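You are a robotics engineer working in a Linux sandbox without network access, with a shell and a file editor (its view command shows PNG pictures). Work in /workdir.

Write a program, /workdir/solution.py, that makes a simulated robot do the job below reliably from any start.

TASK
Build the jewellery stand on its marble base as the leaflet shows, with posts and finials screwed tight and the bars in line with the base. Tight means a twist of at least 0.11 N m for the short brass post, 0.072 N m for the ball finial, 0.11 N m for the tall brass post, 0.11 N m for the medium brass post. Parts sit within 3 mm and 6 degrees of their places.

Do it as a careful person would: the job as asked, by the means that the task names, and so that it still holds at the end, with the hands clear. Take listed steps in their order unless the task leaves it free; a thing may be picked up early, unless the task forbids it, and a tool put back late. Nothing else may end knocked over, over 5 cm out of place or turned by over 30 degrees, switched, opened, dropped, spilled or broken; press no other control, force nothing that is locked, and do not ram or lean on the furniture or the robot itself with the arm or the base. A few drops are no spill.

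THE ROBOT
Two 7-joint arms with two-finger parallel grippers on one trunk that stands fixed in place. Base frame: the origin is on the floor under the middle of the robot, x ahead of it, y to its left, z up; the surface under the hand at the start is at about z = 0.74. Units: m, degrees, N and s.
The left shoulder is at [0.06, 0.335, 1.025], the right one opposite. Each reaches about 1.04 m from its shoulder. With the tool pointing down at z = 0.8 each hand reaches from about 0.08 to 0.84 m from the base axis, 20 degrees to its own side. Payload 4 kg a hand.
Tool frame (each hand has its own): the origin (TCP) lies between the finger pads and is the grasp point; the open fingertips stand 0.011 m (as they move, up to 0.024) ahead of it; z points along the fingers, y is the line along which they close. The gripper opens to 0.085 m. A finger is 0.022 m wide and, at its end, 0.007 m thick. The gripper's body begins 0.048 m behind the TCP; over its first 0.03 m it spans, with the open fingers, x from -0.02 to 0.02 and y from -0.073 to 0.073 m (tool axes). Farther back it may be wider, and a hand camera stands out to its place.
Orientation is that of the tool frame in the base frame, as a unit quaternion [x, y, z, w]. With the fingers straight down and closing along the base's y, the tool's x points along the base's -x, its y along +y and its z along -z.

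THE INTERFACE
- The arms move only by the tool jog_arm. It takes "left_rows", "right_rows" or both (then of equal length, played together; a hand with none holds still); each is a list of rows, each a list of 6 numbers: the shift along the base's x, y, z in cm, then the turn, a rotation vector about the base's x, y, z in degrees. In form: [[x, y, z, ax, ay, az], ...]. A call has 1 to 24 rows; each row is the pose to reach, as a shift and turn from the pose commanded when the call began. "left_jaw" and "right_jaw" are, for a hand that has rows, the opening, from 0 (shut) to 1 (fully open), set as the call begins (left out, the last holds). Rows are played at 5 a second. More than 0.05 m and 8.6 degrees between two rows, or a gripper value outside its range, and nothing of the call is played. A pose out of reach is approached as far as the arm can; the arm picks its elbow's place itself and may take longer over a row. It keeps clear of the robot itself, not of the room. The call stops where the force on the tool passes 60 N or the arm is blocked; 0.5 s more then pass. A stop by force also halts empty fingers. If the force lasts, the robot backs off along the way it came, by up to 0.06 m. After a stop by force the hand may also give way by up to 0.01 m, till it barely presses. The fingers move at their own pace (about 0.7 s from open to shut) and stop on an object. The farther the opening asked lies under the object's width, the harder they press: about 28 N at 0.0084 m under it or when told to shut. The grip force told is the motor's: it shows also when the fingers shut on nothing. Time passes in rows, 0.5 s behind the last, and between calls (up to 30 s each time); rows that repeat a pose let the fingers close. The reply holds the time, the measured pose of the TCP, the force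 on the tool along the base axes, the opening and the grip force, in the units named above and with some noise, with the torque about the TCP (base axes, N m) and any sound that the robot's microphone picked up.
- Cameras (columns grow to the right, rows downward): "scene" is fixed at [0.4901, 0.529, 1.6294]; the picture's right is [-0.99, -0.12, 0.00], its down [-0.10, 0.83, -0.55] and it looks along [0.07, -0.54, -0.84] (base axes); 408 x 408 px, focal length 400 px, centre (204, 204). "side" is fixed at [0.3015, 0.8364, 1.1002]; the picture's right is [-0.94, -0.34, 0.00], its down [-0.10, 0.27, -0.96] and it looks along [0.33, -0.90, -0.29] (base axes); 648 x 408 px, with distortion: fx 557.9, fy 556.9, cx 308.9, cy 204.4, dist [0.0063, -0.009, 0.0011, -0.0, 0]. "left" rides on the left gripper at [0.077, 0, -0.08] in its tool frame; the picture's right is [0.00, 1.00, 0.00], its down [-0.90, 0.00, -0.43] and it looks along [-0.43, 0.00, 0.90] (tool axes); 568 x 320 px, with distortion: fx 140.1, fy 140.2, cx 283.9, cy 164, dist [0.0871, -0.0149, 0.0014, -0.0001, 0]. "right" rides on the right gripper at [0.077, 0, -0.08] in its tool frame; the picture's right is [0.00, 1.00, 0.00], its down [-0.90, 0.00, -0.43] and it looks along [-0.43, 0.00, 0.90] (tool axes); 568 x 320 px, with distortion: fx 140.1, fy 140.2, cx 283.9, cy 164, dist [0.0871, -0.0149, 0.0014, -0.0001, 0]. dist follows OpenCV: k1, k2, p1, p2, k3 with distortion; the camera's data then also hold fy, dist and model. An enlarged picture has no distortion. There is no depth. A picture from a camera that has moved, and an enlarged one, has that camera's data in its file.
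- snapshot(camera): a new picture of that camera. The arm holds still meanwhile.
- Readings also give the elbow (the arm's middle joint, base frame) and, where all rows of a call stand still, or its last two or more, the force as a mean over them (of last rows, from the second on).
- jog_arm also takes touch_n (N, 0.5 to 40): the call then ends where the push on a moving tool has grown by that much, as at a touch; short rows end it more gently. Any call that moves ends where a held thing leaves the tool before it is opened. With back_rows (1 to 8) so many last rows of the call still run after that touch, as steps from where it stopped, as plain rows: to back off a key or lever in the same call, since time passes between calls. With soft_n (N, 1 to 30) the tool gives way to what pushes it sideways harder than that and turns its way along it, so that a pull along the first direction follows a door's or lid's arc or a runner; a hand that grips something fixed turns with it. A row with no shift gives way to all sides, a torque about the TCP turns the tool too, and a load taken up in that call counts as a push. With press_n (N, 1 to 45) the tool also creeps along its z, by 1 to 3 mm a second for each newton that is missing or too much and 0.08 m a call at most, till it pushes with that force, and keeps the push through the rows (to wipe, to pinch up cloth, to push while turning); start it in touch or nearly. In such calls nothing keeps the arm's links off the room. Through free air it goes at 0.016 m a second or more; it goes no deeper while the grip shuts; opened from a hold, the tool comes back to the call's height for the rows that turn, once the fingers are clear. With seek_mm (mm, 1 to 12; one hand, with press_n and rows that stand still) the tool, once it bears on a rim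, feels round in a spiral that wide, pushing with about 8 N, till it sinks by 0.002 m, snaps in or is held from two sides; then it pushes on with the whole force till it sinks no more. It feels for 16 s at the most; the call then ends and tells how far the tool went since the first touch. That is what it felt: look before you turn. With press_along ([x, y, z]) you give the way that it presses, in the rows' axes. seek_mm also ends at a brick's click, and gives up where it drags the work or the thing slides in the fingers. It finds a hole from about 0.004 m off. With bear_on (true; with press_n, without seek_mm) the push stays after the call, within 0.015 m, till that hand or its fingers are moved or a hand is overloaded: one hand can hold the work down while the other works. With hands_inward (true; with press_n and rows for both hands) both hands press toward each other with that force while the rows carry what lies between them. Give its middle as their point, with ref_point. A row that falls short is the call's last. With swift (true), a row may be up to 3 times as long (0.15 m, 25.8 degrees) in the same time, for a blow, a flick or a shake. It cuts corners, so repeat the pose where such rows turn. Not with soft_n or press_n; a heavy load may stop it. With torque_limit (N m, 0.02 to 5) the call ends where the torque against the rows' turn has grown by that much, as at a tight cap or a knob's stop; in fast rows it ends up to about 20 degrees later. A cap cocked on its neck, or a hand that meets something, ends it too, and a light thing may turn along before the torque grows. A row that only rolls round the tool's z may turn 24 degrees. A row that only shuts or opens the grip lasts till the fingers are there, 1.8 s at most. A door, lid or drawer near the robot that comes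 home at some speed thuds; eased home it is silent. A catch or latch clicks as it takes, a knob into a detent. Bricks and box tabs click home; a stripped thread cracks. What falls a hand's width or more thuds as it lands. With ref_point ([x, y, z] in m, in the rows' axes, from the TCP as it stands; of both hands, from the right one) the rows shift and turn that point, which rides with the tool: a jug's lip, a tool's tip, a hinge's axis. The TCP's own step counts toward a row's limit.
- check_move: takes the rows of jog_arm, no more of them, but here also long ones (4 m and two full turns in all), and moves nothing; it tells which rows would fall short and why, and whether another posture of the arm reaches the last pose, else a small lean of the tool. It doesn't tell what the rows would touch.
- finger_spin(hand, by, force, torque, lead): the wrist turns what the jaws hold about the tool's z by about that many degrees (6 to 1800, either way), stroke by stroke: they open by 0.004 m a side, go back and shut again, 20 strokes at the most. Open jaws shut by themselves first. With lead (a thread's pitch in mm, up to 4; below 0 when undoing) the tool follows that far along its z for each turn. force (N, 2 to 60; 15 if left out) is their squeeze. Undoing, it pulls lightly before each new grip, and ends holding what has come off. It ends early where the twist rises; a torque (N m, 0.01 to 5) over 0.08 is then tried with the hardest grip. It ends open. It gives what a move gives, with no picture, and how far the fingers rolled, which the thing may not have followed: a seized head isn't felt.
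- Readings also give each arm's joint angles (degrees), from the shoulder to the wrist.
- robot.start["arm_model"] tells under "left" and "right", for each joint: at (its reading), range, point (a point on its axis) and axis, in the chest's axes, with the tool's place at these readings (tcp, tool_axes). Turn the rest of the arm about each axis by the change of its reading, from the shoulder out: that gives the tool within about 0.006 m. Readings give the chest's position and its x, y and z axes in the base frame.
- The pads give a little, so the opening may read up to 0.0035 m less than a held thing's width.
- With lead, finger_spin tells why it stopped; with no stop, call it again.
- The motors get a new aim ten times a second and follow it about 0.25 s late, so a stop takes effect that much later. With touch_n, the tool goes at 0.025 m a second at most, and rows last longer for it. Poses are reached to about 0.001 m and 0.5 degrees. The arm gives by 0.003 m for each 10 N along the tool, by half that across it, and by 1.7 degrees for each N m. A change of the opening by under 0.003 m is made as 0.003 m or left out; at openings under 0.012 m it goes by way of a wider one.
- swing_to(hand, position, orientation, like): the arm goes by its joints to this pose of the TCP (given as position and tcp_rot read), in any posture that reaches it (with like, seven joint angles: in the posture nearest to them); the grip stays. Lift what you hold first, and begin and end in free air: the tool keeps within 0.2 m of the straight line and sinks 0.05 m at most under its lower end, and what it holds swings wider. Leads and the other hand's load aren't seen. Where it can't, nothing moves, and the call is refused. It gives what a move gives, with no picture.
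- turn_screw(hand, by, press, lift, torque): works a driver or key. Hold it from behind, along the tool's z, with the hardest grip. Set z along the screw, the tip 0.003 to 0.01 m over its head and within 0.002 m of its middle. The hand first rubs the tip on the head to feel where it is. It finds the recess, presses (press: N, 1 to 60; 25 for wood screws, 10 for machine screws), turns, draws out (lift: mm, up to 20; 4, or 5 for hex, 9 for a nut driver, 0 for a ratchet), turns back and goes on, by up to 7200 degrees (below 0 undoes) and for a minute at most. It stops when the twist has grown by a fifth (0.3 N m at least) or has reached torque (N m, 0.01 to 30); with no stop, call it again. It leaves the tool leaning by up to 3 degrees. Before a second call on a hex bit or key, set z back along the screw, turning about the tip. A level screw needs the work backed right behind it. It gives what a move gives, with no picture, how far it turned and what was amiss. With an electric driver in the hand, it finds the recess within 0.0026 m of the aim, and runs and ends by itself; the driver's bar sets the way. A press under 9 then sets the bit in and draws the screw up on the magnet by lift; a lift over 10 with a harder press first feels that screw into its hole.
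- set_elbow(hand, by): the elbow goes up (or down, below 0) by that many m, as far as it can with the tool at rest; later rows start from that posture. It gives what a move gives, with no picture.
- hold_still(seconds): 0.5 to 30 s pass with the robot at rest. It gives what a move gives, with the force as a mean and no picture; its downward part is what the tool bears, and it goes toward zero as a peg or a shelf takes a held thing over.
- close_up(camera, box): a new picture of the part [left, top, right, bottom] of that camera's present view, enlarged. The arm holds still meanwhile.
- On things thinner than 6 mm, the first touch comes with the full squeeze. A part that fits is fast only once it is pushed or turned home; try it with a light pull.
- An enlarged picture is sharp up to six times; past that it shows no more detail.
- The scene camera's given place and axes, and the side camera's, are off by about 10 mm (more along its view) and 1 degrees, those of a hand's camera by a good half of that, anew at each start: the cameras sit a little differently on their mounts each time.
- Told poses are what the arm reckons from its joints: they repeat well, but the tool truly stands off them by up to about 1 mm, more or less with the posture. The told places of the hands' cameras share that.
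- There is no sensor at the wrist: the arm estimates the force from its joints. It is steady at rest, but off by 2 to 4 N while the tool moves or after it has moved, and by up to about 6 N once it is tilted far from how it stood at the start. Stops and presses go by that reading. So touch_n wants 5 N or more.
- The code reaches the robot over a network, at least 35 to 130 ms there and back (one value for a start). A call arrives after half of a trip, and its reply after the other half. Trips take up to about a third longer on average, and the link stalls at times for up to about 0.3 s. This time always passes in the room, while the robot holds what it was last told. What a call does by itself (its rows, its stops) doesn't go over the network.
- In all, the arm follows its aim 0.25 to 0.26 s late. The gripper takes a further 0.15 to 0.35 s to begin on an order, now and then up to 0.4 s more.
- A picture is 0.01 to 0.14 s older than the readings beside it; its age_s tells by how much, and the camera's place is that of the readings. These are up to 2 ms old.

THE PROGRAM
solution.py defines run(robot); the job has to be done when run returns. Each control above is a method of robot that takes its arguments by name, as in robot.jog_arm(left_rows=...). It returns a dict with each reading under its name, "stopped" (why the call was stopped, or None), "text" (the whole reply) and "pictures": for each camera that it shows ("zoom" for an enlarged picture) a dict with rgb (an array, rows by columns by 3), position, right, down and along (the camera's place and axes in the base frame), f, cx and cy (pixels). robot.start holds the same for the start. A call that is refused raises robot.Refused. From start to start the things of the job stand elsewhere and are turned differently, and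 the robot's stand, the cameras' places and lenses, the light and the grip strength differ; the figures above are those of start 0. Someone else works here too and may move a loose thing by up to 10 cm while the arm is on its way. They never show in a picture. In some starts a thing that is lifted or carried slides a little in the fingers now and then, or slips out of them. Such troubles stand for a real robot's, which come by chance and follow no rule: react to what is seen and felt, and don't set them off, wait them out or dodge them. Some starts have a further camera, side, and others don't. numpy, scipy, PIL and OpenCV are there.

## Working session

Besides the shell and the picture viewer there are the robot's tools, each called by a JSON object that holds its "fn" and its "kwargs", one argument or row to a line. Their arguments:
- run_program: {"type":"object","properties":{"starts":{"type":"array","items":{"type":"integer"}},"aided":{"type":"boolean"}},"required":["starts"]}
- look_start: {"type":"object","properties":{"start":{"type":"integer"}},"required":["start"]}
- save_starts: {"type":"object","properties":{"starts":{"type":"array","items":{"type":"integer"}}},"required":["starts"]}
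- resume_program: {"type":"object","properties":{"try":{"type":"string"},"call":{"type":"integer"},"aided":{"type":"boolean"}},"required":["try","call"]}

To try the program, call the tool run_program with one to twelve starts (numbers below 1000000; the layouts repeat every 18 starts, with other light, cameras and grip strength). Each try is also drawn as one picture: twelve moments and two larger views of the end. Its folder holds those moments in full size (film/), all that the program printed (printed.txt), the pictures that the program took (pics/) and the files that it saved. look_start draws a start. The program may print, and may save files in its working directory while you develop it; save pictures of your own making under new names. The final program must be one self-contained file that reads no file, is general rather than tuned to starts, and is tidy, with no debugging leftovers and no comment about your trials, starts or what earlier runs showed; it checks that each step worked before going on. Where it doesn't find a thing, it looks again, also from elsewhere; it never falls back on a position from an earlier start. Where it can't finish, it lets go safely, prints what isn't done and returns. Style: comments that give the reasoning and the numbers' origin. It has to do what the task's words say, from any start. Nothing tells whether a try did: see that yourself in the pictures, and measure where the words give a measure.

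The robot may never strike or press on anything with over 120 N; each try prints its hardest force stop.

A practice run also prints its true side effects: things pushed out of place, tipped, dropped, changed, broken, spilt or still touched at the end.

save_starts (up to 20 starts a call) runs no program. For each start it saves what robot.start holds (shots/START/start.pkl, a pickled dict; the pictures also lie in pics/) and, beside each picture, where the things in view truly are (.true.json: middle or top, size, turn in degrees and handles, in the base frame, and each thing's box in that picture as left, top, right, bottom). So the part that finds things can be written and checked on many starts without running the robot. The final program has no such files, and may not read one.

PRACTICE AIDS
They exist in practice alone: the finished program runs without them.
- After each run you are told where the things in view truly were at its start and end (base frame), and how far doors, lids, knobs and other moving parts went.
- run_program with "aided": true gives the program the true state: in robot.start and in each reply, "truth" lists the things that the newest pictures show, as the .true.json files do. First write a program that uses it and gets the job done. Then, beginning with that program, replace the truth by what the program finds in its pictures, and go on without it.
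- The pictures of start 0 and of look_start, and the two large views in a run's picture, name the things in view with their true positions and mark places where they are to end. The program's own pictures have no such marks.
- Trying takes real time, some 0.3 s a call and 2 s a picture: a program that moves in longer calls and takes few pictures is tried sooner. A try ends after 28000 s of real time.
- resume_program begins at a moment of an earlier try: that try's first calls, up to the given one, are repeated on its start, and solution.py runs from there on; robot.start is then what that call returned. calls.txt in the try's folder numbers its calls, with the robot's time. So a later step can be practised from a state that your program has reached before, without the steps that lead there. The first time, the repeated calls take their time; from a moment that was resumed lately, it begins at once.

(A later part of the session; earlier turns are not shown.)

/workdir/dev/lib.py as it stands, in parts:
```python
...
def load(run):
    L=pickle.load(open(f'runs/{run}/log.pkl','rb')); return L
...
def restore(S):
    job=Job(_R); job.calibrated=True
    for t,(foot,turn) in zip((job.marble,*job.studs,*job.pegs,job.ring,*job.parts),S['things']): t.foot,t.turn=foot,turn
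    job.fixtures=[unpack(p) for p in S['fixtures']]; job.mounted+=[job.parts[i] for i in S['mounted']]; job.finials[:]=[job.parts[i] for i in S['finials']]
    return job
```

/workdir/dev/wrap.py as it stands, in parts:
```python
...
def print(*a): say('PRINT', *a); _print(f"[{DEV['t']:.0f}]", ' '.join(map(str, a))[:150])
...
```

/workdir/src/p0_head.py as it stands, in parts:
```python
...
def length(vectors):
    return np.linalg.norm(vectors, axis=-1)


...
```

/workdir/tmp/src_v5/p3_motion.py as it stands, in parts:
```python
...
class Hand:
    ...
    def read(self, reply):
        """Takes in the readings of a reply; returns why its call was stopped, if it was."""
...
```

{"fn": "run_program", "kwargs": {
  "starts": [1,2,3,4,6,9,10,11,12,15,16,17],
  "aided": true
}}

```text
start 1: the program ran to its end; ended at 2072 s after 1349 calls; force stops 0; side effects: none; picture: runs/028_start1/film.png
truly, at the start (base frame, m): brass collar middle [0.524, 0.343, 0.75], turned -94.0 degrees; walnut bar middle [0.508, -0.27, 0.761], turned -90.0 degrees; brass collar middle [0.521, 0.283, 0.75], turned -94.0 degrees; walnut bar middle [0.552, -0.323, 0.761], turned 81.0 degrees; brass collar middle [0.517, 0.223, 0.75], turned -94.0 degrees; walnut bar middle [0.602, -0.27, 0.761], turned -90.0 degrees; ring cone middle [0.657, -0.32, 0.773], turned 135.0 degrees; ring cone middle [0.654, -0.21, 0.773], turned -90.0 degrees; ring cone middle [0.654, -0.27, 0.773], turned -90.0 degrees; trinket pot middle [0.725, -0.315, 0.758], turned -90.0 degrees; trinket pot lid middle [0.739, -0.206, 0.758], turned -100.0 degrees; short brass post middle [0.685, 0.273, 0.785], turned -94.0 degrees; ball finial middle [0.604, 0.338, 0.757], turned -94.0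 degrees; tall brass post middle [0.681, 0.213, 0.82], turned -94.0 degrees; ball finial middle [0.6, 0.278, 0.757], turned -94.0 degrees; medium brass post middle [0.689, 0.332, 0.803], turned -94.0 degrees
truly, at the end (base frame, m): brass collar middle [0.613, 0.117, 0.765], turned -91.0 degrees; walnut bar middle [0.613, 0.117, 0.843], turned -90.0 degrees; brass collar middle [0.613, 0.01, 0.765], turned -93.0 degrees; walnut bar middle [0.633, -0.261, 0.754], turned 100.0 degrees; brass collar middle [0.613, -0.098, 0.765], turned -94.0 degrees; walnut bar middle [0.613, -0.097, 0.878], turned -90.0 degrees; ring cone middle [0.534, 0.116, 0.788], turned 45.0 degrees; ring cone middle [0.534, 0.068, 0.788], turned -80.0 degrees; ring cone middle [0.534, 0.022, 0.788], turned 14.0 degrees; trinket pot middle [0.535, -0.07, 0.773], turned -122.0 degrees; trinket pot lid middle [0.535, -0.069, 0.793], turned 5.0 degrees; short brass post middle [0.612, 0.117, 0.813], turned -150.0 degrees; ball finial middle [0.612, 0.117, 0.865], turned -89.0 degrees; tall brass post middle [0.612, 0.01, 0.848], turned -139.0 degrees; ball finial middle [0.6, 0.278, 0.757], turned -94.0 degrees; medium brass post middle [0.612, -0.097, 0.831], turned -100.0 degrees
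[126] Trouble: the collar slipped out of the fingers.
[258] Trouble: the collar slipped out of the fingers.
[323] Trouble: the collar slipped out of the fingers.
[427] Trouble: the short post slipped out of the fingers.
[539] Trouble: the medium post slipped out of the fingers.
[612] Trouble: the medium post slipped out of the fingers.
[823] Trouble: the bar slipped out of the fingers.
[930] Trouble: the bar slipped out of the fingers.
[1011] Trouble: the right hand fell short: stopped in row 1 (right hand): the force on the tool changed by as much as was asked; the commanded pose now lies 
[1119] Trouble: the pink cone slipped out of the fingers.
[1230] Trouble: the right hand fell short: stopped in row 1 (right hand): the force on the tool changed by as much as was asked; the commanded pose now lies 
[1230] FAILED 9
[1251] Trouble: the bar slipped out of the fingers.
[1350] Trouble: the finial slipped out of the fingers.
[1416] Trouble: the finial is not where it was expected.
[1478] Trouble: the finial is not where it was expected.
[1538] Trouble: the finial is not where it was expected.
[1538] FAILED 11
[1564] Trouble: the finial slipped out of the fingers.
[1641] Trouble: the fingers did not meet the finial.
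[1716] Trouble: the fingers did not meet the finial.
[1794] Trouble: the fingers did not meet the finial.
[1794] FAILED 12
[1940] Trouble: the pot slipped out of the fingers.
[2072] The stand is built.

start 2: the program ran to its end; ended at 1772 s after 1239 calls; force stops 0; side effects: none; picture: runs/028_start2/film.png
truly, at the start (base frame, m): brass collar middle [0.538, 0.347, 0.75], turned -91.0 degrees; walnut bar middle [0.508, -0.27, 0.761], turned -90.0 degrees; brass collar middle [0.537, 0.287, 0.75], turned -91.0 degrees; walnut bar middle [0.555, -0.27, 0.761], turned -90.0 degrees; brass collar middle [0.536, 0.227, 0.75], turned -91.0 degrees; walnut bar middle [0.602, -0.27, 0.761], turned -90.0 degrees; ring cone middle [0.654, -0.33, 0.773], turned -90.0 degrees; ring cone middle [0.654, -0.21, 0.773], turned -90.0 degrees; ring cone middle [0.749, -0.095, 0.749], turned -34.0 degrees; trinket pot middle [0.725, -0.315, 0.758], turned -90.0 degrees; trinket pot lid middle [0.725, -0.225, 0.758], turned -90.0 degrees; short brass post middle [0.702, 0.284, 0.785], turned -91.0 degrees; ball finial middle [0.618, 0.345, 0.757], turned -91.0 degrees; tall brass post middle [0.701, 0.224, 0.82], turned -91.0 degrees; ball finial middle [0.617, 0.285, 0.757], turned -91.0 degrees; medium brass post middle [0.703, 0.344, 0.803], turned -91.0 degrees
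truly, at the end (base frame, m): brass collar middle [0.613, 0.117, 0.765], turned -115.0 degrees; walnut bar middle [0.613, 0.118, 0.843], turned -90.0 degrees; brass collar middle [0.611, 0.01, 0.765], turned -87.0 degrees; walnut bar middle [0.612, 0.01, 0.913], turned -90.0 degrees; brass collar middle [0.613, -0.098, 0.765], turned -91.0 degrees; walnut bar middle [0.552, -0.145, 0.753], turned -172.0 degrees; ring cone middle [0.534, 0.116, 0.788], turned -120.0 degrees; ring cone middle [0.534, 0.069, 0.788], turned -91.0 degrees; ring cone middle [0.535, 0.021, 0.788], turned -111.0 degrees; trinket pot middle [0.535, -0.07, 0.773], turned -76.0 degrees; trinket pot lid middle [0.535, -0.069, 0.793], turned -90.0 degrees; short brass post middle [0.612, 0.117, 0.813], turned -155.0 degrees; ball finial middle [0.612, 0.117, 0.865], turned 73.0 degrees; tall brass post middle [0.612, 0.01, 0.848], turned -176.0 degrees; ball finial middle [0.612, 0.01, 0.935], turned -154.0 degrees; medium brass post middle [0.612, -0.097, 0.831], turned -136.0 degrees
[190] Trouble: the collar slipped out of the fingers.
[257] Trouble: the collar slipped out of the fingers.
[354] Trouble: the collar slipped out of the fingers.
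[493] Trouble: the short post slipped out of the fingers.
[632] Trouble: the tall post slipped out of the fingers.
[795] Trouble: the bar slipped out of the fingers.
[938] Trouble: the bar slipped out of the fingers.
[1029] Trouble: no hand can take the bar from where it is.
[1088] Trouble: the bar is not where it was expected.
[1158] Trouble: the right hand fell short: out of reach.
[1158] FAILED 10
[1178] Trouble: the finial slipped out of the fingers.
[1241] Trouble: the finial slipped out of the fingers.
[1476] Trouble: the cream cone slipped out of the fingers.
[1542] Trouble: the cream cone slipped out of the fingers.
[1646] Trouble: the pot slipped out of the fingers.
[1772] The stand is built.

start 3: the program ran to its end; ended at 1766 s after 1178 calls; force stops 0; side effects: none; picture: runs/028_start3/film.png
truly, at the start (base frame, m): brass collar middle [0.577, 0.39, 0.75], turned -91.0 degrees; walnut bar middle [0.558, -0.22, 0.761], turned -90.0 degrees; brass collar middle [0.576, 0.33, 0.75], turned -91.0 degrees; walnut bar middle [0.605, -0.22, 0.761], turned -90.0 degrees; brass collar middle [0.574, 0.27, 0.75], turned -91.0 degrees; walnut bar middle [0.652, -0.22, 0.761], turned -90.0 degrees; ring cone middle [0.704, -0.28, 0.773], turned -90.0 degrees; ring cone middle [0.704, -0.16, 0.773], turned -90.0 degrees; ring cone middle [0.704, -0.22, 0.773], turned -90.0 degrees; trinket pot middle [0.775, -0.265, 0.758], turned -90.0 degrees; trinket pot lid middle [0.775, -0.175, 0.758], turned -90.0 degrees; short brass post middle [0.741, 0.327, 0.785], turned -91.0 degrees; ball finial middle [0.657, 0.389, 0.757], turned -91.0 degrees; tall brass post middle [0.739, 0.267, 0.82], turned -91.0 degrees; ball finial middle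 [0.656, 0.329, 0.757], turned -91.0 degrees; medium brass post middle [0.742, 0.387, 0.803], turned -91.0 degrees
truly, at the end (base frame, m): brass collar middle [0.662, 0.167, 0.765], turned -91.0 degrees; walnut bar middle [0.662, 0.168, 0.843], turned -90.0 degrees; brass collar middle [0.663, 0.06, 0.765], turned -90.0 degrees; walnut bar middle [0.812, 0.056, 0.75], turned -90.0 degrees; brass collar middle [0.662, -0.047, 0.765], turned -91.0 degrees; walnut bar middle [0.461, -0.077, 0.749], turned -142.0 degrees; ring cone middle [0.585, 0.166, 0.788], turned -137.0 degrees; ring cone middle [0.584, 0.119, 0.788], turned -120.0 degrees; ring cone middle [0.585, 0.072, 0.788], turned -89.0 degrees; trinket pot middle [0.529, -0.042, 0.764], turned -108.0 degrees; trinket pot lid middle [0.775, -0.175, 0.758], turned -90.0 degrees; short brass post middle [0.662, 0.167, 0.813], turned -144.0 degrees; ball finial middle [0.662, 0.167, 0.865], turned -133.0 degrees; tall brass post middle [0.662, 0.06, 0.848], turned -136.0 degrees; ball finial middle [0.655, 0.329, 0.757], turned -91.0 degrees; medium brass post middle [0.662, -0.047, 0.831], turned -136.0 degrees
[151] Trouble: the collar slipped out of the fingers.
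[286] Trouble: the short post slipped out of the fingers.
[445] Trouble: the bar slipped out of the fingers.
[552] Trouble: the bar slipped out of the fingers.
[613] Trouble: no hand can take the bar from where it is.
[666] Trouble: no hand can take the bar from where it is.
[742] Trouble: no hand can take the bar from where it is.
[742] FAILED 9
[766] Trouble: the bar slipped out of the fingers.
[821] Trouble: the bar is not where it was expected.
[895] Trouble: the right hand fell short: out of reach.
[1048] Trouble: the bar does not go onto the medium post.
[1048] FAILED 10
[1080] Trouble: the finial slipped out of the fingers.
[1176] Trouble: the pink cone slipped out of the fingers.
[1374] Trouble: the pot slipped out of the fingers.
[1494] Trouble: the pot is not where it was expected.
[1630] Trouble: the pot is not where it was expected.
[1753] Trouble: the pot is not where it was expected.
[1753] FAILED 17
[1766] The stand is built.

start 4: the program ran to its end; ended at 1833 s after 1213 calls; force stops 0; side effects: none; picture: runs/028_start4/film.png
truly, at the start (base frame, m): brass collar middle [0.57, 0.3, 0.75], turned -90.0 degrees; walnut bar middle [0.558, -0.32, 0.761], turned -90.0 degrees; brass collar middle [0.57, 0.24, 0.75], turned -90.0 degrees; walnut bar middle [0.605, -0.32, 0.761], turned -90.0 degrees; brass collar middle [0.57, 0.18, 0.75], turned -90.0 degrees; walnut bar middle [0.652, -0.32, 0.761], turned -90.0 degrees; ring cone middle [0.704, -0.38, 0.773], turned -90.0 degrees; ring cone middle [0.704, -0.26, 0.773], turned -90.0 degrees; ring cone middle [0.704, -0.32, 0.773], turned -90.0 degrees; trinket pot middle [0.775, -0.365, 0.758], turned -90.0 degrees; trinket pot lid middle [0.775, -0.275, 0.758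], turned -90.0 degrees; short brass post middle [0.735, 0.24, 0.785], turned -90.0 degrees; ball finial middle [0.65, 0.3, 0.757], turned -90.0 degrees; tall brass post middle [0.735, 0.18, 0.82], turned -90.0 degrees; ball finial middle [0.65, 0.24, 0.757], turned -90.0 degrees; medium brass post middle [0.735, 0.3, 0.803], turned -90.0 degrees
truly, at the end (base frame, m): brass collar middle [0.663, -0.147, 0.765], turned -84.0 degrees; walnut bar middle [0.662, 0.068, 0.843], turned -90.0 degrees; brass collar middle [0.663, 0.066, 0.765], turned -90.0 degrees; walnut bar middle [0.628, -0.093, 0.769], turned 100.0 degrees; brass collar middle [0.662, -0.041, 0.765], turned -85.0 degrees; walnut bar middle [0.663, -0.147, 0.872], turned 90.0 degrees; ring cone middle [0.584, 0.065, 0.788], turned 30.0 degrees; ring cone middle [0.584, 0.018, 0.788], turned -121.0 degrees; ring cone middle [0.584, -0.028, 0.788], turned -90.0 degrees; trinket pot middle [0.583, -0.12, 0.773], turned -90.0 degrees; trinket pot lid middle [0.584, -0.119, 0.793], turned -75.0 degrees; short brass post middle [0.662, 0.067, 0.813], turned -93.0 degrees; ball finial middle [0.662, 0.067, 0.865], turned -52.0 degrees; tall brass post middle [0.662, -0.04, 0.848], turned -156.0 degrees; ball finial middle [0.649, 0.24, 0.757], turned -90.0 degrees; medium brass post middle [0.662, -0.147, 0.831], turned -135.0 degrees
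[127] Trouble: the collar slipped out of the fingers.
[229] Trouble: the collar is not where it was expected.
[360] Trouble: the collar is not where it was expected.
[433] Trouble: the collar slipped out of the fingers.
[551] Trouble: the short post slipped out of the fingers.
[685] Trouble: the tall post slipped out of the fingers.
[754] Trouble: the tall post slipped out of the fingers.
[818] Trouble: the tall post slipped out of the fingers.
[926] Trouble: the bar slipped out of the fingers.
[1030] Trouble: the bar slipped out of the fingers.
[1090] Trouble: no hand can take the bar from where it is.
[1182] Trouble: no hand can take the bar from where it is.
[1274] Trouble: no hand can take the bar from where it is.
[1274] FAILED 9
[1305] Trouble: the bar slipped out of the fingers.
[1403] Trouble: the finial slipped out of the fingers.
[1604] Trouble: the teal cone slipped out of the fingers.
[1833] The stand is built.

start 6: the program ran to its end; ended at 2375 s after 1549 calls; force stops 0; side effects: none; picture: runs/028_start6/film.png
truly, at the start (base frame, m): brass collar middle [0.521, 0.237, 0.75], turned -89.0 degrees; walnut bar middle [0.508, -0.37, 0.761], turned -90.0 degrees; brass collar middle [0.522, 0.177, 0.75], turned -89.0 degrees; walnut bar middle [0.555, -0.37, 0.761], turned -90.0 degrees; brass collar middle [0.524, 0.117, 0.75], turned -89.0 degrees; walnut bar middle [0.602, -0.37, 0.761], turned -90.0 degrees; ring cone middle [0.654, -0.43, 0.773], turned -90.0 degrees; ring cone middle [0.654, -0.31, 0.773], turned -90.0 degrees; ring cone middle [0.654, -0.37, 0.773], turned -90.0 degrees; trinket pot middle [0.725, -0.415, 0.758], turned -90.0 degrees; trinket pot lid middle [0.725, -0.325, 0.758], turned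 -90.0 degrees; short brass post middle [0.687, 0.18, 0.785], turned -89.0 degrees; ball finial middle [0.601, 0.238, 0.757], turned -89.0 degrees; tall brass post middle [0.689, 0.12, 0.82], turned -89.0 degrees; ball finial middle [0.602, 0.179, 0.757], turned -89.0 degrees; medium brass post middle [0.686, 0.24, 0.803], turned -89.0 degrees
truly, at the end (base frame, m): brass collar middle [0.611, 0.018, 0.765], turned -94.0 degrees; walnut bar middle [0.522, -0.264, 0.75], turned 179.0 degrees; brass collar middle [0.612, -0.089, 0.765], turned -89.0 degrees; walnut bar middle [0.612, -0.09, 0.913], turned -90.0 degrees; brass collar middle [0.612, -0.196, 0.765], turned -94.0 degrees; walnut bar middle [0.416, -0.108, 0.749], turned -72.0 degrees; ring cone middle [0.532, 0.015, 0.788], turned 99.0 degrees; ring cone middle [0.534, -0.032, 0.788], turned -166.0 degrees; ring cone middle [0.534, -0.078, 0.788], turned -90.0 degrees; trinket pot middle [0.534, -0.169, 0.773], turned -77.0 degrees; trinket pot lid middle [0.535, -0.169, 0.793], turned -75.0 degrees; short brass post middle [0.611, 0.018, 0.813], turned -161.0 degrees; ball finial middle [0.601, 0.238, 0.757], turned -89.0 degrees; tall brass post middle [0.611, -0.089, 0.848], turned -133.0 degrees; ball finial middle [0.449, -0.03, 0.751], turned -173.0 degrees; medium brass post middle [0.612, -0.196, 0.831], turned -102.0 degrees
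[127] Trouble: the collar slipped out of the fingers.
[266] Trouble: the collar slipped out of the fingers.
[373] Trouble: the short post slipped out of the fingers.
[586] Trouble: the bar slipped out of the fingers.
[661] Trouble: the bar slipped out of the fingers.
[735] Trouble: the bar slipped out of the fingers.
[1086] Trouble: the bar cannot be got hold of.
[1086] FAILED 8
[1252] Trouble: the bar does not go onto the medium post.
[1450] Trouble: the bar does not go onto the medium post.
[1530] Trouble: the right hand fell short: out of reach.
[1692] Trouble: the bar does not go onto the medium post.
[1692] FAILED 10
[1731] Trouble: the finial slipped out of the fingers.
[1812] Trouble: the fingers did not meet the finial.
[1882] Trouble: the fingers did not meet the finial.
[1975] Trouble: there is no clear way for the right hand.
[1975] FAILED 13
[1980] Trouble: there is no clear way for the right hand.
[2054] Trouble: the pink cone slipped out of the fingers.
[2241] Trouble: the pot slipped out of the fingers.
[2375] The stand is built.

start 9: the program ran to its end; ended at 2405 s after 1558 calls; force stops 0; side effects: none; picture: runs/028_start9/film.png
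truly, at the start (base frame, m): brass collar middle [0.58, 0.4, 0.75], turned -96.0 degrees; walnut bar middle [0.558, -0.22, 0.761], turned -90.0 degrees; brass collar middle [0.573, 0.34, 0.75], turned -96.0 degrees; walnut bar middle [0.605, -0.22, 0.761], turned -90.0 degrees; brass collar middle [0.567, 0.281, 0.75], turned -96.0 degrees; walnut bar middle [0.652, -0.22, 0.761], turned -90.0 degrees; ring cone middle [0.705, -0.265, 0.773], turned -93.0 degrees; ring cone middle [0.704, -0.16, 0.773], turned -90.0 degrees; ring cone middle [0.704, -0.22, 0.773], turned -90.0 degrees; trinket pot middle [0.777, -0.253, 0.758], turned 138.0 degrees; trinket pot lid middle [0.775, -0.175, 0.758], turned -90.0 degrees; short brass post middle [0.737, 0.323, 0.785], turned -96.0 degrees; ball finial middle [0.659, 0.392, 0.757], turned -96.0 degrees; tall brass post middle [0.731, 0.263, 0.82], turned -96.0 degrees; ball finial middle [0.653, 0.332, 0.757], turned -96.0 degrees; medium brass post middle [0.744, 0.383, 0.803], turned -96.0 degrees
truly, at the end (base frame, m): brass collar middle [0.662, 0.166, 0.765], turned -89.0 degrees; walnut bar middle [0.809, 0.116, 0.75], turned -105.0 degrees; brass collar middle [0.663, 0.059, 0.765], turned -111.0 degrees; walnut bar middle [0.663, 0.06, 0.913], turned 89.0 degrees; brass collar middle [0.663, -0.047, 0.765], turned -91.0 degrees; walnut bar middle [0.661, -0.047, 0.878], turned -90.0 degrees; ring cone middle [0.584, 0.165, 0.788], turned -93.0 degrees; ring cone middle [0.564, 0.11, 0.77], turned -13.0 degrees; ring cone middle [0.584, 0.071, 0.788], turned -40.0 degrees; trinket pot middle [0.584, -0.02, 0.773], turned 139.0 degrees; trinket pot lid middle [0.584, -0.02, 0.793], turned -90.0 degrees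; short brass post middle [0.662, 0.167, 0.813], turned -133.0 degrees; ball finial middle [0.463, 0.159, 0.752], turned -96.0 degrees; tall brass post middle [0.662, 0.06, 0.848], turned -144.0 degrees; ball finial middle [0.662, 0.06, 0.935], turned -145.0 degrees; medium brass post middle [0.662, -0.047, 0.831], turned 146.0 degrees
[127] Trouble: the collar slipped out of the fingers.
[264] Trouble: the collar slipped out of the fingers.
[374] Trouble: the short post slipped out of the fingers.
[476] Trouble: the medium post slipped out of the fingers.
[716] Trouble: the bar slipped out of the fingers.
[770] Trouble: no hand can take the bar from where it is.
[829] Trouble: no hand can take the bar from where it is.
[886] Trouble: no hand can take the bar from where it is.
[886] FAILED 8
[909] Trouble: the bar slipped out of the fingers.
[1010] Trouble: the bar slipped out of the fingers.
[1071] Trouble: the right hand fell short: out of reach.
[1177] Trouble: the finial slipped out of the fingers.
[1247] Trouble: the finial slipped out of the fingers.
[1558] Trouble: the teal cone slipped out of the fingers.
[1650] Trouble: not to be seen: teal cone.
[1773] Trouble: not to be seen: teal cone.
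[1890] Trouble: not to be seen: teal cone.
[1890] FAILED 15
[1947] Trouble: the peg is not where it was expected.
[2097] Trouble: the peg is not where it was expected.
[2280] Trouble: the pot slipped out of the fingers.
[2405] The stand is built.

start 10: the program ran to its end; ended at 1792 s after 1180 calls; force stops 0; side effects: none; picture: runs/028_start10/film.png
truly, at the start (base frame, m): brass collar middle [0.591, 0.254, 0.75], turned -99.0 degrees; walnut bar middle [0.558, -0.37, 0.761], turned -90.0 degrees; brass collar middle [0.581, 0.195, 0.75], turned -99.0 degrees; walnut bar middle [0.605, -0.37, 0.761], turned -90.0 degrees; brass collar middle [0.572, 0.136, 0.75], turned -99.0 degrees; walnut bar middle [0.652, -0.37, 0.761], turned -90.0 degrees; ring cone middle [0.704, -0.43, 0.773], turned -90.0 degrees; ring cone middle [0.704, -0.31, 0.773], turned -90.0 degrees; ring cone middle [0.704, -0.37, 0.773], turned -90.0 degrees; trinket pot middle [0.775, -0.391, 0.758], turned 176.0 degrees; trinket pot lid middle [0.766, -0.298, 0.758], turned 12.0 degrees; short brass post middle [0.744, 0.169, 0.785], turned -99.0 degrees; ball finial middle [0.67, 0.241, 0.757], turned -99.0 degrees; tall brass post middle [0.735, 0.109, 0.82], turned -99.0 degrees; ball finial middle [0.66, 0.182, 0.757], turned -99.0 degrees; medium brass post middle [0.754, 0.228, 0.803], turned -99.0 degrees
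truly, at the end (base frame, m): brass collar middle [0.663, 0.017, 0.765], turned -100.0 degrees; walnut bar middle [0.811, 0.027, 0.749], turned -84.0 degrees; brass collar middle [0.662, -0.089, 0.765], turned -73.0 degrees; walnut bar middle [0.662, -0.089, 0.913], turned -90.0 degrees; brass collar middle [0.662, -0.196, 0.765], turned -106.0 degrees; walnut bar middle [0.662, -0.196, 0.878], turned -90.0 degrees; ring cone middle [0.584, 0.015, 0.788], turned -135.0 degrees; ring cone middle [0.585, -0.032, 0.788], turned -60.0 degrees; ring cone middle [0.584, -0.079, 0.788], turned 10.0 degrees; trinket pot middle [0.584, -0.169, 0.773], turned -166.0 degrees; trinket pot lid middle [0.584, -0.169, 0.793], turned 72.0 degrees; short brass post middle [0.662, 0.017, 0.813], turned -120.0 degrees; ball finial middle [0.67, 0.241, 0.757], turned -99.0 degrees; tall brass post middle [0.662, -0.09, 0.848], turned -165.0 degrees; ball finial middle [0.662, -0.09, 0.935], turned -159.0 degrees; medium brass post middle [0.662, -0.197, 0.831], turned -144.0 degrees
[171] Trouble: the collar slipped out of the fingers.
[304] Trouble: the collar slipped out of the fingers.
[413] Trouble: the short post slipped out of the fingers.
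[564] Trouble: the tall post slipped out of the fingers.
[675] Trouble: the bar slipped out of the fingers.
[736] Trouble: no hand can take the bar from where it is.
[795] Trouble: no hand can take the bar from where it is.
[860] Trouble: no hand can take the bar from where it is.
[860] FAILED 8
[886] Trouble: the bar slipped out of the fingers.
[994] Trouble: the bar slipped out of the fingers.
[1100] Trouble: the finial slipped out of the fingers.
[1340] Trouble: the cream cone slipped out of the fingers.
[1393] Trouble: the cream cone is not where it was expected.
[1658] Trouble: the pot slipped out of the fingers.
[1792] The stand is built.

start 11: the program ran to its end; ended at 2044 s after 1309 calls; force stops 0; side effects: none; picture: runs/028_start11/film.png
truly, at the start (base frame, m): brass collar middle [0.544, 0.459, 0.75], turned -94.0 degrees; walnut bar middle [0.508, -0.17, 0.761], turned -90.0 degrees; brass collar middle [0.54, 0.399, 0.75], turned -94.0 degrees; walnut bar middle [0.555, -0.17, 0.761], turned -90.0 degrees; brass collar middle [0.536, 0.339, 0.75], turned -94.0 degrees; walnut bar middle [0.602, -0.17, 0.761], turned -90.0 degrees; ring cone middle [0.654, -0.23, 0.773], turned -90.0 degrees; ring cone middle [0.654, -0.11, 0.773], turned -90.0 degrees; ring cone middle [0.669, -0.18, 0.773], turned -146.0 degrees; trinket pot middle [0.733, -0.223, 0.758], turned -118.0 degrees; trinket pot lid middle [0.725, -0.125, 0.758], turned -90.0 degrees; short brass post middle [0.704, 0.388, 0.785], turned -94.0 degrees; ball finial middle [0.624, 0.453, 0.757], turned -94.0 degrees; tall brass post middle [0.7, 0.328, 0.82], turned -94.0 degrees; ball finial middle [0.619, 0.393, 0.757], turned -94.0 degrees; medium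 brass post middle [0.708, 0.448, 0.803], turned -94.0 degrees
truly, at the end (base frame, m): brass collar middle [0.612, 0.217, 0.765], turned -90.0 degrees; walnut bar middle [0.613, 0.216, 0.843], turned -90.0 degrees; brass collar middle [0.611, 0.11, 0.765], turned -109.0 degrees; walnut bar middle [0.612, 0.109, 0.913], turned -90.0 degrees; brass collar middle [0.611, 0.002, 0.765], turned -89.0 degrees; walnut bar middle [0.416, 0.031, 0.749], turned 125.0 degrees; ring cone middle [0.534, 0.216, 0.788], turned -15.0 degrees; ring cone middle [0.534, 0.168, 0.788], turned -135.0 degrees; ring cone middle [0.534, 0.122, 0.788], turned -86.0 degrees; trinket pot middle [0.534, 0.031, 0.773], turned -105.0 degrees; trinket pot lid middle [0.535, 0.031, 0.793], turned -63.0 degrees; short brass post middle [0.612, 0.217, 0.813], turned -155.0 degrees; ball finial middle [0.612, 0.217, 0.865], turned -122.0 degrees; tall brass post middle [0.612, 0.11, 0.848], turned -140.0 degrees; ball finial middle [0.42, 0.678, 0.751], turned -45.0 degrees; medium brass post middle [0.612, 0.003, 0.831], turned -142.0 degrees
[133] Trouble: the collar slipped out of the fingers.
[310] Trouble: the left hand fell short: stopped in row 1 (left hand): the force on the tool changed by as much as was asked; the commanded pose now lies on
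[426] Trouble: the medium post slipped out of the fingers.
[563] Trouble: the bar slipped out of the fingers.
[699] Trouble: the bar slipped out of the fingers.
[759] Trouble: the bar is not where it was expected.
[945] Trouble: the bar does not go onto the medium post.
[1122] Trouble: the bar does not go onto the medium post.
[1122] FAILED 10
[1189] Trouble: the finial slipped out of the fingers.
[1279] Trouble: not to be seen: finial.
[1403] Trouble: not to be seen: finial.
[1532] Trouble: not to be seen: finial.
[1532] FAILED 13
[1624] Trouble: the teal cone slipped out of the fingers.
[1891] Trouble: the lid slipped out of the fingers.
[2044] The stand is built.

start 12: the program ran to its end; ended at 1617 s after 1166 calls; force stops 0; side effects: none; picture: runs/028_start12/film.png
truly, at the start (base frame, m): brass collar middle [0.577, 0.393, 0.75], turned -88.0 degrees; walnut bar middle [0.558, -0.22, 0.761], turned -90.0 degrees; brass collar middle [0.579, 0.333, 0.75], turned -88.0 degrees; walnut bar middle [0.605, -0.22, 0.761], turned -90.0 degrees; brass collar middle [0.582, 0.273, 0.75], turned -88.0 degrees; walnut bar middle [0.652, -0.22, 0.761], turned -90.0 degrees; ring cone middle [0.715, -0.27, 0.773], turned 8.0 degrees; ring cone middle [0.704, -0.16, 0.773], turned -90.0 degrees; ring cone middle [0.704, -0.22, 0.773], turned -90.0 degrees; trinket pot middle [0.784, -0.266, 0.758], turned -36.0 degrees; trinket pot lid middle [0.775, -0.175, 0.758], turned -90.0 degrees; short brass post middle [0.744, 0.34, 0.785], turned -88.0 degrees; ball finial middle [0.656, 0.397, 0.757], turned -88.0 degrees; tall brass post middle [0.747, 0.28, 0.82], turned -88.0 degrees; ball finial middle [0.659, 0.337, 0.757], turned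 -88.0 degrees; medium brass post middle [0.741, 0.4, 0.803], turned -88.0 degrees
truly, at the end (base frame, m): brass collar middle [0.662, 0.167, 0.765], turned -89.0 degrees; walnut bar middle [0.663, 0.168, 0.843], turned -90.0 degrees; brass collar middle [0.663, 0.06, 0.765], turned -122.0 degrees; walnut bar middle [0.662, 0.06, 0.913], turned -94.0 degrees; brass collar middle [0.663, -0.047, 0.765], turned -91.0 degrees; walnut bar middle [0.663, -0.047, 0.878], turned -89.0 degrees; ring cone middle [0.585, 0.165, 0.788], turned -153.0 degrees; ring cone middle [0.584, 0.119, 0.788], turned -121.0 degrees; ring cone middle [0.585, 0.072, 0.788], turned -90.0 degrees; trinket pot middle [0.584, -0.02, 0.773], turned -35.0 degrees; trinket pot lid middle [0.585, -0.019, 0.793], turned -89.0 degrees; short brass post middle [0.662, 0.167, 0.813], turned -104.0 degrees; ball finial middle [0.662, 0.167, 0.865], turned -117.0 degrees; tall brass post middle [0.662, 0.06, 0.848], turned 61.0 degrees; ball finial middle [0.662, 0.06, 0.935], turned -128.0 degrees; medium brass post middle [0.662, -0.047, 0.831], turned -132.0 degrees
[164] Trouble: the collar slipped out of the fingers.
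[264] Trouble: the collar slipped out of the fingers.
[380] Trouble: the short post slipped out of the fingers.
[513] Trouble: the tall post slipped out of the fingers.
[672] Trouble: the bar slipped out of the fingers.
[774] Trouble: the bar slipped out of the fingers.
[866] Trouble: the bar slipped out of the fingers.
[1000] Trouble: the finial slipped out of the fingers.
[1053] Trouble: the finial is not where it was expected.
[1150] Trouble: the finial slipped out of the fingers.
[1247] Trouble: the pink cone slipped out of the fingers.
[1323] Trouble: there is no clear way for the right hand.
[1544] Trouble: the lid slipped out of the fingers.
[1617] The stand is built.

start 15: the program ran to its end; ended at 1782 s after 1212 calls; force stops 0; side effects: none; picture: runs/028_start15/film.png
truly, at the start (base frame, m): brass collar middle [0.587, 0.244, 0.75], turned -89.0 degrees; walnut bar middle [0.558, -0.37, 0.761], turned -90.0 degrees; brass collar middle [0.588, 0.184, 0.75], turned -89.0 degrees; walnut bar middle [0.605, -0.37, 0.761], turned -90.0 degrees; brass collar middle [0.59, 0.124, 0.75], turned -89.0 degrees; walnut bar middle [0.648, -0.427, 0.761], turned -82.0 degrees; ring cone middle [0.704, -0.43, 0.773], turned -90.0 degrees; ring cone middle [0.704, -0.31, 0.773], turned -90.0 degrees; ring cone middle [0.704, -0.37, 0.773], turned -90.0 degrees; trinket pot middle [0.775, -0.415, 0.758], turned -90.0 degrees; trinket pot lid middle [0.768, -0.353, 0.758], turned 177.0 degrees; short brass post middle [0.753, 0.188, 0.785], turned -89.0 degrees; ball finial middle [0.667, 0.246, 0.757], turned -89.0 degrees; tall brass post middle [0.755, 0.129, 0.82], turned -89.0 degrees; ball finial middle [0.668, 0.186, 0.757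], turned -89.0 degrees; medium brass post middle [0.752, 0.248, 0.803], turned -89.0 degrees
truly, at the end (base frame, m): brass collar middle [0.663, 0.017, 0.765], turned -89.0 degrees; walnut bar middle [0.78, -0.021, 0.749], turned -92.0 degrees; brass collar middle [0.663, -0.091, 0.765], turned -85.0 degrees; walnut bar middle [0.661, -0.091, 0.913], turned -90.0 degrees; brass collar middle [0.662, -0.198, 0.765], turned -96.0 degrees; walnut bar middle [0.661, -0.198, 0.878], turned -90.0 degrees; ring cone middle [0.585, 0.015, 0.788], turned -105.0 degrees; ring cone middle [0.585, -0.032, 0.788], turned -60.0 degrees; ring cone middle [0.585, -0.079, 0.788], turned -93.0 degrees; trinket pot middle [0.585, -0.17, 0.773], turned -91.0 degrees; trinket pot lid middle [0.585, -0.17, 0.793], turned -166.0 degrees; short brass post middle [0.663, 0.017, 0.813], turned -131.0 degrees; ball finial middle [0.667, 0.246, 0.757], turned -89.0 degrees; tall brass post middle [0.662, -0.09, 0.848], turned -134.0 degrees; ball finial middle [0.662, -0.09, 0.935], turned -149.0 degrees; medium brass post middle [0.662, -0.197, 0.831], turned 11.0 degrees
[157] Trouble: the collar slipped out of the fingers.
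[262] Trouble: the collar slipped out of the fingers.
[369] Trouble: the short post slipped out of the fingers.
[482] Trouble: the medium post slipped out of the fingers.
[589] Trouble: there is no clear way for the left hand.
[675] Trouble: there is no clear way for the left hand.
[876] Trouble: the bar slipped out of the fingers.
[947] Trouble: the fingers did not meet the bar.
[1025] Trouble: the bar is not where it was expected.
[1103] Trouble: no hand can take the bar from where it is.
[1103] FAILED 8
[1125] Trouble: the bar slipped out of the fingers.
[1214] Trouble: the bar slipped out of the fingers.
[1317] Trouble: the finial slipped out of the fingers.
[1562] Trouble: the cream cone slipped out of the fingers.
[1701] Trouble: the lid slipped out of the fingers.
[1782] The stand is built.

start 16: the program ran to its end; ended at 2043 s after 1352 calls; force stops 0; side effects: none; picture: runs/028_start16/film.png
truly, at the start (base frame, m): brass collar middle [0.57, 0.4, 0.75], turned -90.0 degrees; walnut bar middle [0.558, -0.22, 0.761], turned -90.0 degrees; brass collar middle [0.57, 0.34, 0.75], turned -90.0 degrees; walnut bar middle [0.605, -0.22, 0.761], turned -90.0 degrees; brass collar middle [0.57, 0.28, 0.75], turned -90.0 degrees; walnut bar middle [0.652, -0.22, 0.761], turned -90.0 degrees; ring cone middle [0.704, -0.28, 0.773], turned -90.0 degrees; ring cone middle [0.704, -0.16, 0.773], turned -90.0 degrees; ring cone middle [0.703, -0.237, 0.773], turned -115.0 degrees; trinket pot middle [0.775, -0.265, 0.758], turned -90.0 degrees; trinket pot lid middle [0.775, -0.175, 0.758], turned -90.0 degrees; short brass post middle [0.735, 0.34, 0.785], turned -90.0 degrees; ball finial middle [0.65, 0.4, 0.757], turned -90.0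 degrees; tall brass post middle [0.735, 0.28, 0.82], turned -90.0 degrees; ball finial middle [0.65, 0.34, 0.757], turned -90.0 degrees; medium brass post middle [0.735, 0.4, 0.803], turned -90.0 degrees
truly, at the end (base frame, m): brass collar middle [0.663, 0.167, 0.765], turned -90.0 degrees; walnut bar middle [0.461, -0.077, 0.749], turned -131.0 degrees; brass collar middle [0.663, 0.06, 0.765], turned -90.0 degrees; walnut bar middle [0.707, -0.141, 0.755], turned -2.0 degrees; brass collar middle [0.663, -0.047, 0.765], turned -94.0 degrees; walnut bar middle [0.464, 0.038, 0.749], turned -151.0 degrees; ring cone middle [0.585, 0.165, 0.788], turned -52.0 degrees; ring cone middle [0.584, 0.118, 0.788], turned -90.0 degrees; ring cone middle [0.584, 0.071, 0.788], turned -116.0 degrees; trinket pot middle [0.584, -0.019, 0.773], turned -90.0 degrees; trinket pot lid middle [0.584, -0.018, 0.793], turned -92.0 degrees; short brass post middle [0.662, 0.167, 0.813], turned -128.0 degrees; ball finial middle [0.65, 0.4, 0.757], turned -90.0 degrees; tall brass post middle [0.662, 0.06, 0.848], turned -136.0 degrees; ball finial middle [0.65, 0.34, 0.757], turned -90.0 degrees; medium brass post middle [0.662, -0.047, 0.831], turned -175.0 degrees
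[194] Trouble: the collar slipped out of the fingers.
[296] Trouble: the short post slipped out of the fingers.
[399] Trouble: the medium post slipped out of the fingers.
[576] Trouble: the bar slipped out of the fingers.
[634] Trouble: the bar is not where it was expected.
[798] Trouble: the bar does not go onto the short post.
[972] Trouble: the bar does not go onto the short post.
[972] FAILED 8
[1007] Trouble: the bar slipped out of the fingers.
[1076] Trouble: the right hand fell short: stopped in row 1 (right hand): the force on the tool changed by as much as was asked; the commanded pose now lies 
[1147] Trouble: the right hand fell short: stopped in row 1 (right hand): the force on the tool changed by as much as was asked; the commanded pose now lies 
[1222] Trouble: the right hand fell short: stopped in row 1 (right hand): the force on the tool changed by as much as was asked; the commanded pose now lies 
[1222] FAILED 9
[1242] Trouble: the bar slipped out of the fingers.
[1306] Trouble: the right hand fell short: out of reach.
[1460] Trouble: the bar does not go onto the medium post.
[1630] Trouble: the bar does not go onto the medium post.
[1630] FAILED 10
[1665] Trouble: the pink cone slipped out of the fingers.
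[1799] Trouble: the right hand fell short: stopped in row 1 (right hand): the force on the tool changed by as much as was asked; the commanded pose now lies 
[1967] Trouble: the lid slipped out of the fingers.
[2043] The stand is built.

start 17: the program ran to its end; ended at 2113 s after 1360 calls; force stops 0; side effects: none; picture: runs/028_start17/film.png
truly, at the start (base frame, m): brass collar middle [0.526, 0.396, 0.75], turned -87.0 degrees; walnut bar middle [0.508, -0.22, 0.761], turned -90.0 degrees; brass collar middle [0.529, 0.336, 0.75], turned -87.0 degrees; walnut bar middle [0.555, -0.22, 0.761], turned -90.0 degrees; brass collar middle [0.532, 0.276, 0.75], turned -87.0 degrees; walnut bar middle [0.602, -0.22, 0.761], turned -90.0 degrees; ring cone middle [0.669, -0.281, 0.773], turned -128.0 degrees; ring cone middle [0.654, -0.16, 0.773], turned -90.0 degrees; ring cone middle [0.654, -0.22, 0.773], turned -90.0 degrees; trinket pot middle [0.725, -0.265, 0.758], turned -90.0 degrees; trinket pot lid middle [0.716, -0.195, 0.758], turned -173.0 degrees; short brass post middle [0.694, 0.343, 0.785], turned -87.0 degrees; ball finial middle [0.606, 0.399, 0.757], turned -87.0 degrees; tall brass post middle [0.696, 0.283, 0.82], turned -87.0 degrees; ball finial middle [0.609, 0.339, 0.757], turned -87.0 degrees; medium brass post middle [0.691, 0.403, 0.803], turned -87.0 degrees
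truly, at the end (base frame, m): brass collar middle [0.612, 0.167, 0.765], turned -34.0 degrees; walnut bar middle [0.612, 0.167, 0.843], turned -90.0 degrees; brass collar middle [0.613, 0.059, 0.765], turned -87.0 degrees; walnut bar middle [0.659, 0.054, 0.749], turned -90.0 degrees; brass collar middle [0.613, -0.048, 0.765], turned -99.0 degrees; walnut bar middle [0.685, -0.036, 0.76], turned -1.0 degrees; ring cone middle [0.534, 0.164, 0.788], turned -128.0 degrees; ring cone middle [0.534, 0.118, 0.788], turned -43.0 degrees; ring cone middle [0.534, 0.071, 0.788], turned -45.0 degrees; trinket pot middle [0.535, -0.02, 0.773], turned -87.0 degrees; trinket pot lid middle [0.536, -0.02, 0.793], turned -173.0 degrees; short brass post middle [0.612, 0.167, 0.813], turned -120.0 degrees; ball finial middle [0.612, 0.167, 0.865], turned -149.0 degrees; tall brass post middle [0.612, 0.06, 0.848], turned -28.0 degrees; ball finial middle [0.609, 0.34, 0.757], turned -88.0 degrees; medium brass post middle [0.612, -0.047, 0.831], turned -132.0 degrees
[131] Trouble: the collar slipped out of the fingers.
[256] Trouble: the collar slipped out of the fingers.
[365] Trouble: the short post slipped out of the fingers.
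[508] Trouble: the tall post slipped out of the fingers.
[666] Trouble: the bar slipped out of the fingers.
[771] Trouble: the bar slipped out of the fingers.
[852] Trouble: no hand can take the bar from where it is.
[933] Trouble: no hand can take the bar from where it is.
[1016] Trouble: no hand can take the bar from where it is.
[1016] FAILED 9
[1047] Trouble: the bar slipped out of the fingers.
[1136] Trouble: not to be seen: bar.
[1262] Trouble: not to be seen: bar.
[1383] Trouble: not to be seen: bar.
[1383] FAILED 10
[1438] Trouble: the finial slipped out of the fingers.
[1650] Trouble: the teal cone slipped out of the fingers.
[1917] Trouble: the pot slipped out of the fingers.
[2112] The stand is built.
```

```bash
cd /workdir; cat > tmp/b1.py <<'E'
exec(open('dev/lib.py').read())
import re
for run in sorted(glob.glob('runs/028_*')):
    L=load(run[5:]); lines=open(run+'/log.txt').read().split('\n'); m=restore(L['states'][2]).marble.foot
    for i,l in enumerate(lines):
        if 'DROP bar' in l:
            rest=[x for x in lines[i+1:]]; end=next(k for k,x in enumerate(rest) if 'STEP' in x); ok=not any('FAILED' in x for x in rest[:end])
            s=next((x for x in rest[:end] if 'SURVEY' in x),None)
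            if not s: print(run[9:],l[14:50],'no survey'); continue
            n=int(re.match(r'\[\s*(\d+)',s)[1]); z=sum(c[0]=='close_up' for c in L['calls'][:n]); n0=int(re.match(r'\[\s*(\d+)',l)[1]); z0=sum(c[0]=='close_up' for c in L['calls'][:n0])
            T={tuple(t['centre']):t for j in range(z-11,z+1) for t in L['views'][j]['truth'] if 'bar' in t['name']}
            old={tuple(t['centre']) for j in range(1,z0-1) for t in L['views'][j]['truth'] if 'bar' in t['name']}
            new=[t for c,t in T.items() if min(length(np.array(c)-o) for o in old)>.004]
            print(run[9:],'ok  ' if ok else 'FAIL',l[23:48],[((np.array(t['centre'])-m*[1,1,0]).round(3).tolist(),t['yaw'],t['tilt']) for t in new])
E
python tmp/b1.py
```

```text
start1 ok   from [ 0.517 -0.011  0.86 [([-0.07, 0.038, 0.77], -103.0, 0)]
start1 FAIL from [ 0.552 -0.324  0.93 [([0.059, -0.271, 0.754], 100.0, 90)]
start1 ok   from [ 0.412 -0.049  0.74 []
start10 FAIL from [0.697 0.018 0.868]  [([0.188, 0.117, 0.749], -84.0, 90)]
start10 ok   from [ 0.604 -0.371  0.78 [([-0.033, -0.281, 0.761], -112.0, 0)]
start10 ok   from [ 0.601 -0.197  0.92 [([-0.003, -0.121, 0.774], -33.0, 14)]
start11 ok   from [ 0.506 -0.17   0.78 [([-0.062, -0.283, 0.761], -71.0, 0)]
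start11 FAIL from [ 0.619 -0.094  0.92 [([0.087, -0.173, 0.763], 122.0, 85)]
start12 ok   from [ 0.558 -0.219  0.81 [([-0.073, -0.278, 0.761], -99.0, 0)]
start12 ok   from [ 0.605 -0.22   0.78 []
start12 ok   from [ 0.667 -0.195  0.80 [([0.034, -0.194, 0.76], -56.0, 7)]
start15 FAIL from [0.697 0.017 0.868]  [([0.113, 0.102, 0.749], -96.0, 90)]
start15 ok   from [ 0.604 -0.371  0.76 []
start15 ok   from [ 0.648 -0.427  0.75 []
start16 FAIL from [ 0.561 -0.182  0.89 [([-0.028, -0.226, 0.758], -140.0, 95), ([-0.011, -0.284, 0.761], -94.0, 0)]
start16 FAIL from [ 0.642 -0.155  0.93 [([0.083, -0.203, 0.755], -2.0, 0)]
start16 FAIL from [ 0.652 -0.22   0.81 [([0.042, -0.294, 0.758], -149.0, 84)]
start17 ok   from [ 0.508 -0.22   0.78 []
start17 FAIL from [0.613 0.047 0.94 ]  [([0.086, -0.005, 0.749], -90.0, 90)]
start17 DROP bar from [ 0.628 -0.033  0.903] no survey
start2 ok   from [0.52  0.1   0.869]  [([-0.019, 0.092, 0.778], -118.0, 9)]
start3 ok   from [ 0.559 -0.219  0.75 [([-0.069, -0.281, 0.761], -92.0, 0)]
start3 FAIL from [0.699 0.061 0.938]  [([0.189, -0.005, 0.75], -90.0, 149)]
start3 FAIL from [ 0.653 -0.22   0.78 [([0.029, -0.288, 0.758], -140.0, 95)]
start4 ok   from [ 0.558 -0.319  0.78 [([-0.066, -0.284, 0.761], -75.0, 0)]
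start4 FAIL from [ 0.667 -0.07   0.94 [([0.005, -0.053, 0.769], 100.0, 90)]
start4 ok   from [ 0.662 -0.123  0.90 [([0.031, -0.259, 0.755], 94.0, 180)]
start6 FAIL from [ 0.512 -0.258  0.86 [([-0.051, -0.174, 0.75], 179.0, 0)]
start6 FAIL from [ 0.413 -0.131  0.80 [([-0.153, -0.032, 0.749], -71.0, 90)]
start6 FAIL from [ 0.544 -0.334  0.78 [([-0.062, -0.205, 0.763], -71.0, 3)]
start9 FAIL from [0.631 0.186 0.868]  [([0.186, 0.056, 0.75], -105.0, 0)]
start9 ok   from [ 0.604 -0.221  0.78 []
start9 ok   from [ 0.652 -0.22   0.78 [([0.034, -0.263, 0.757], -166.0, 20)]
```

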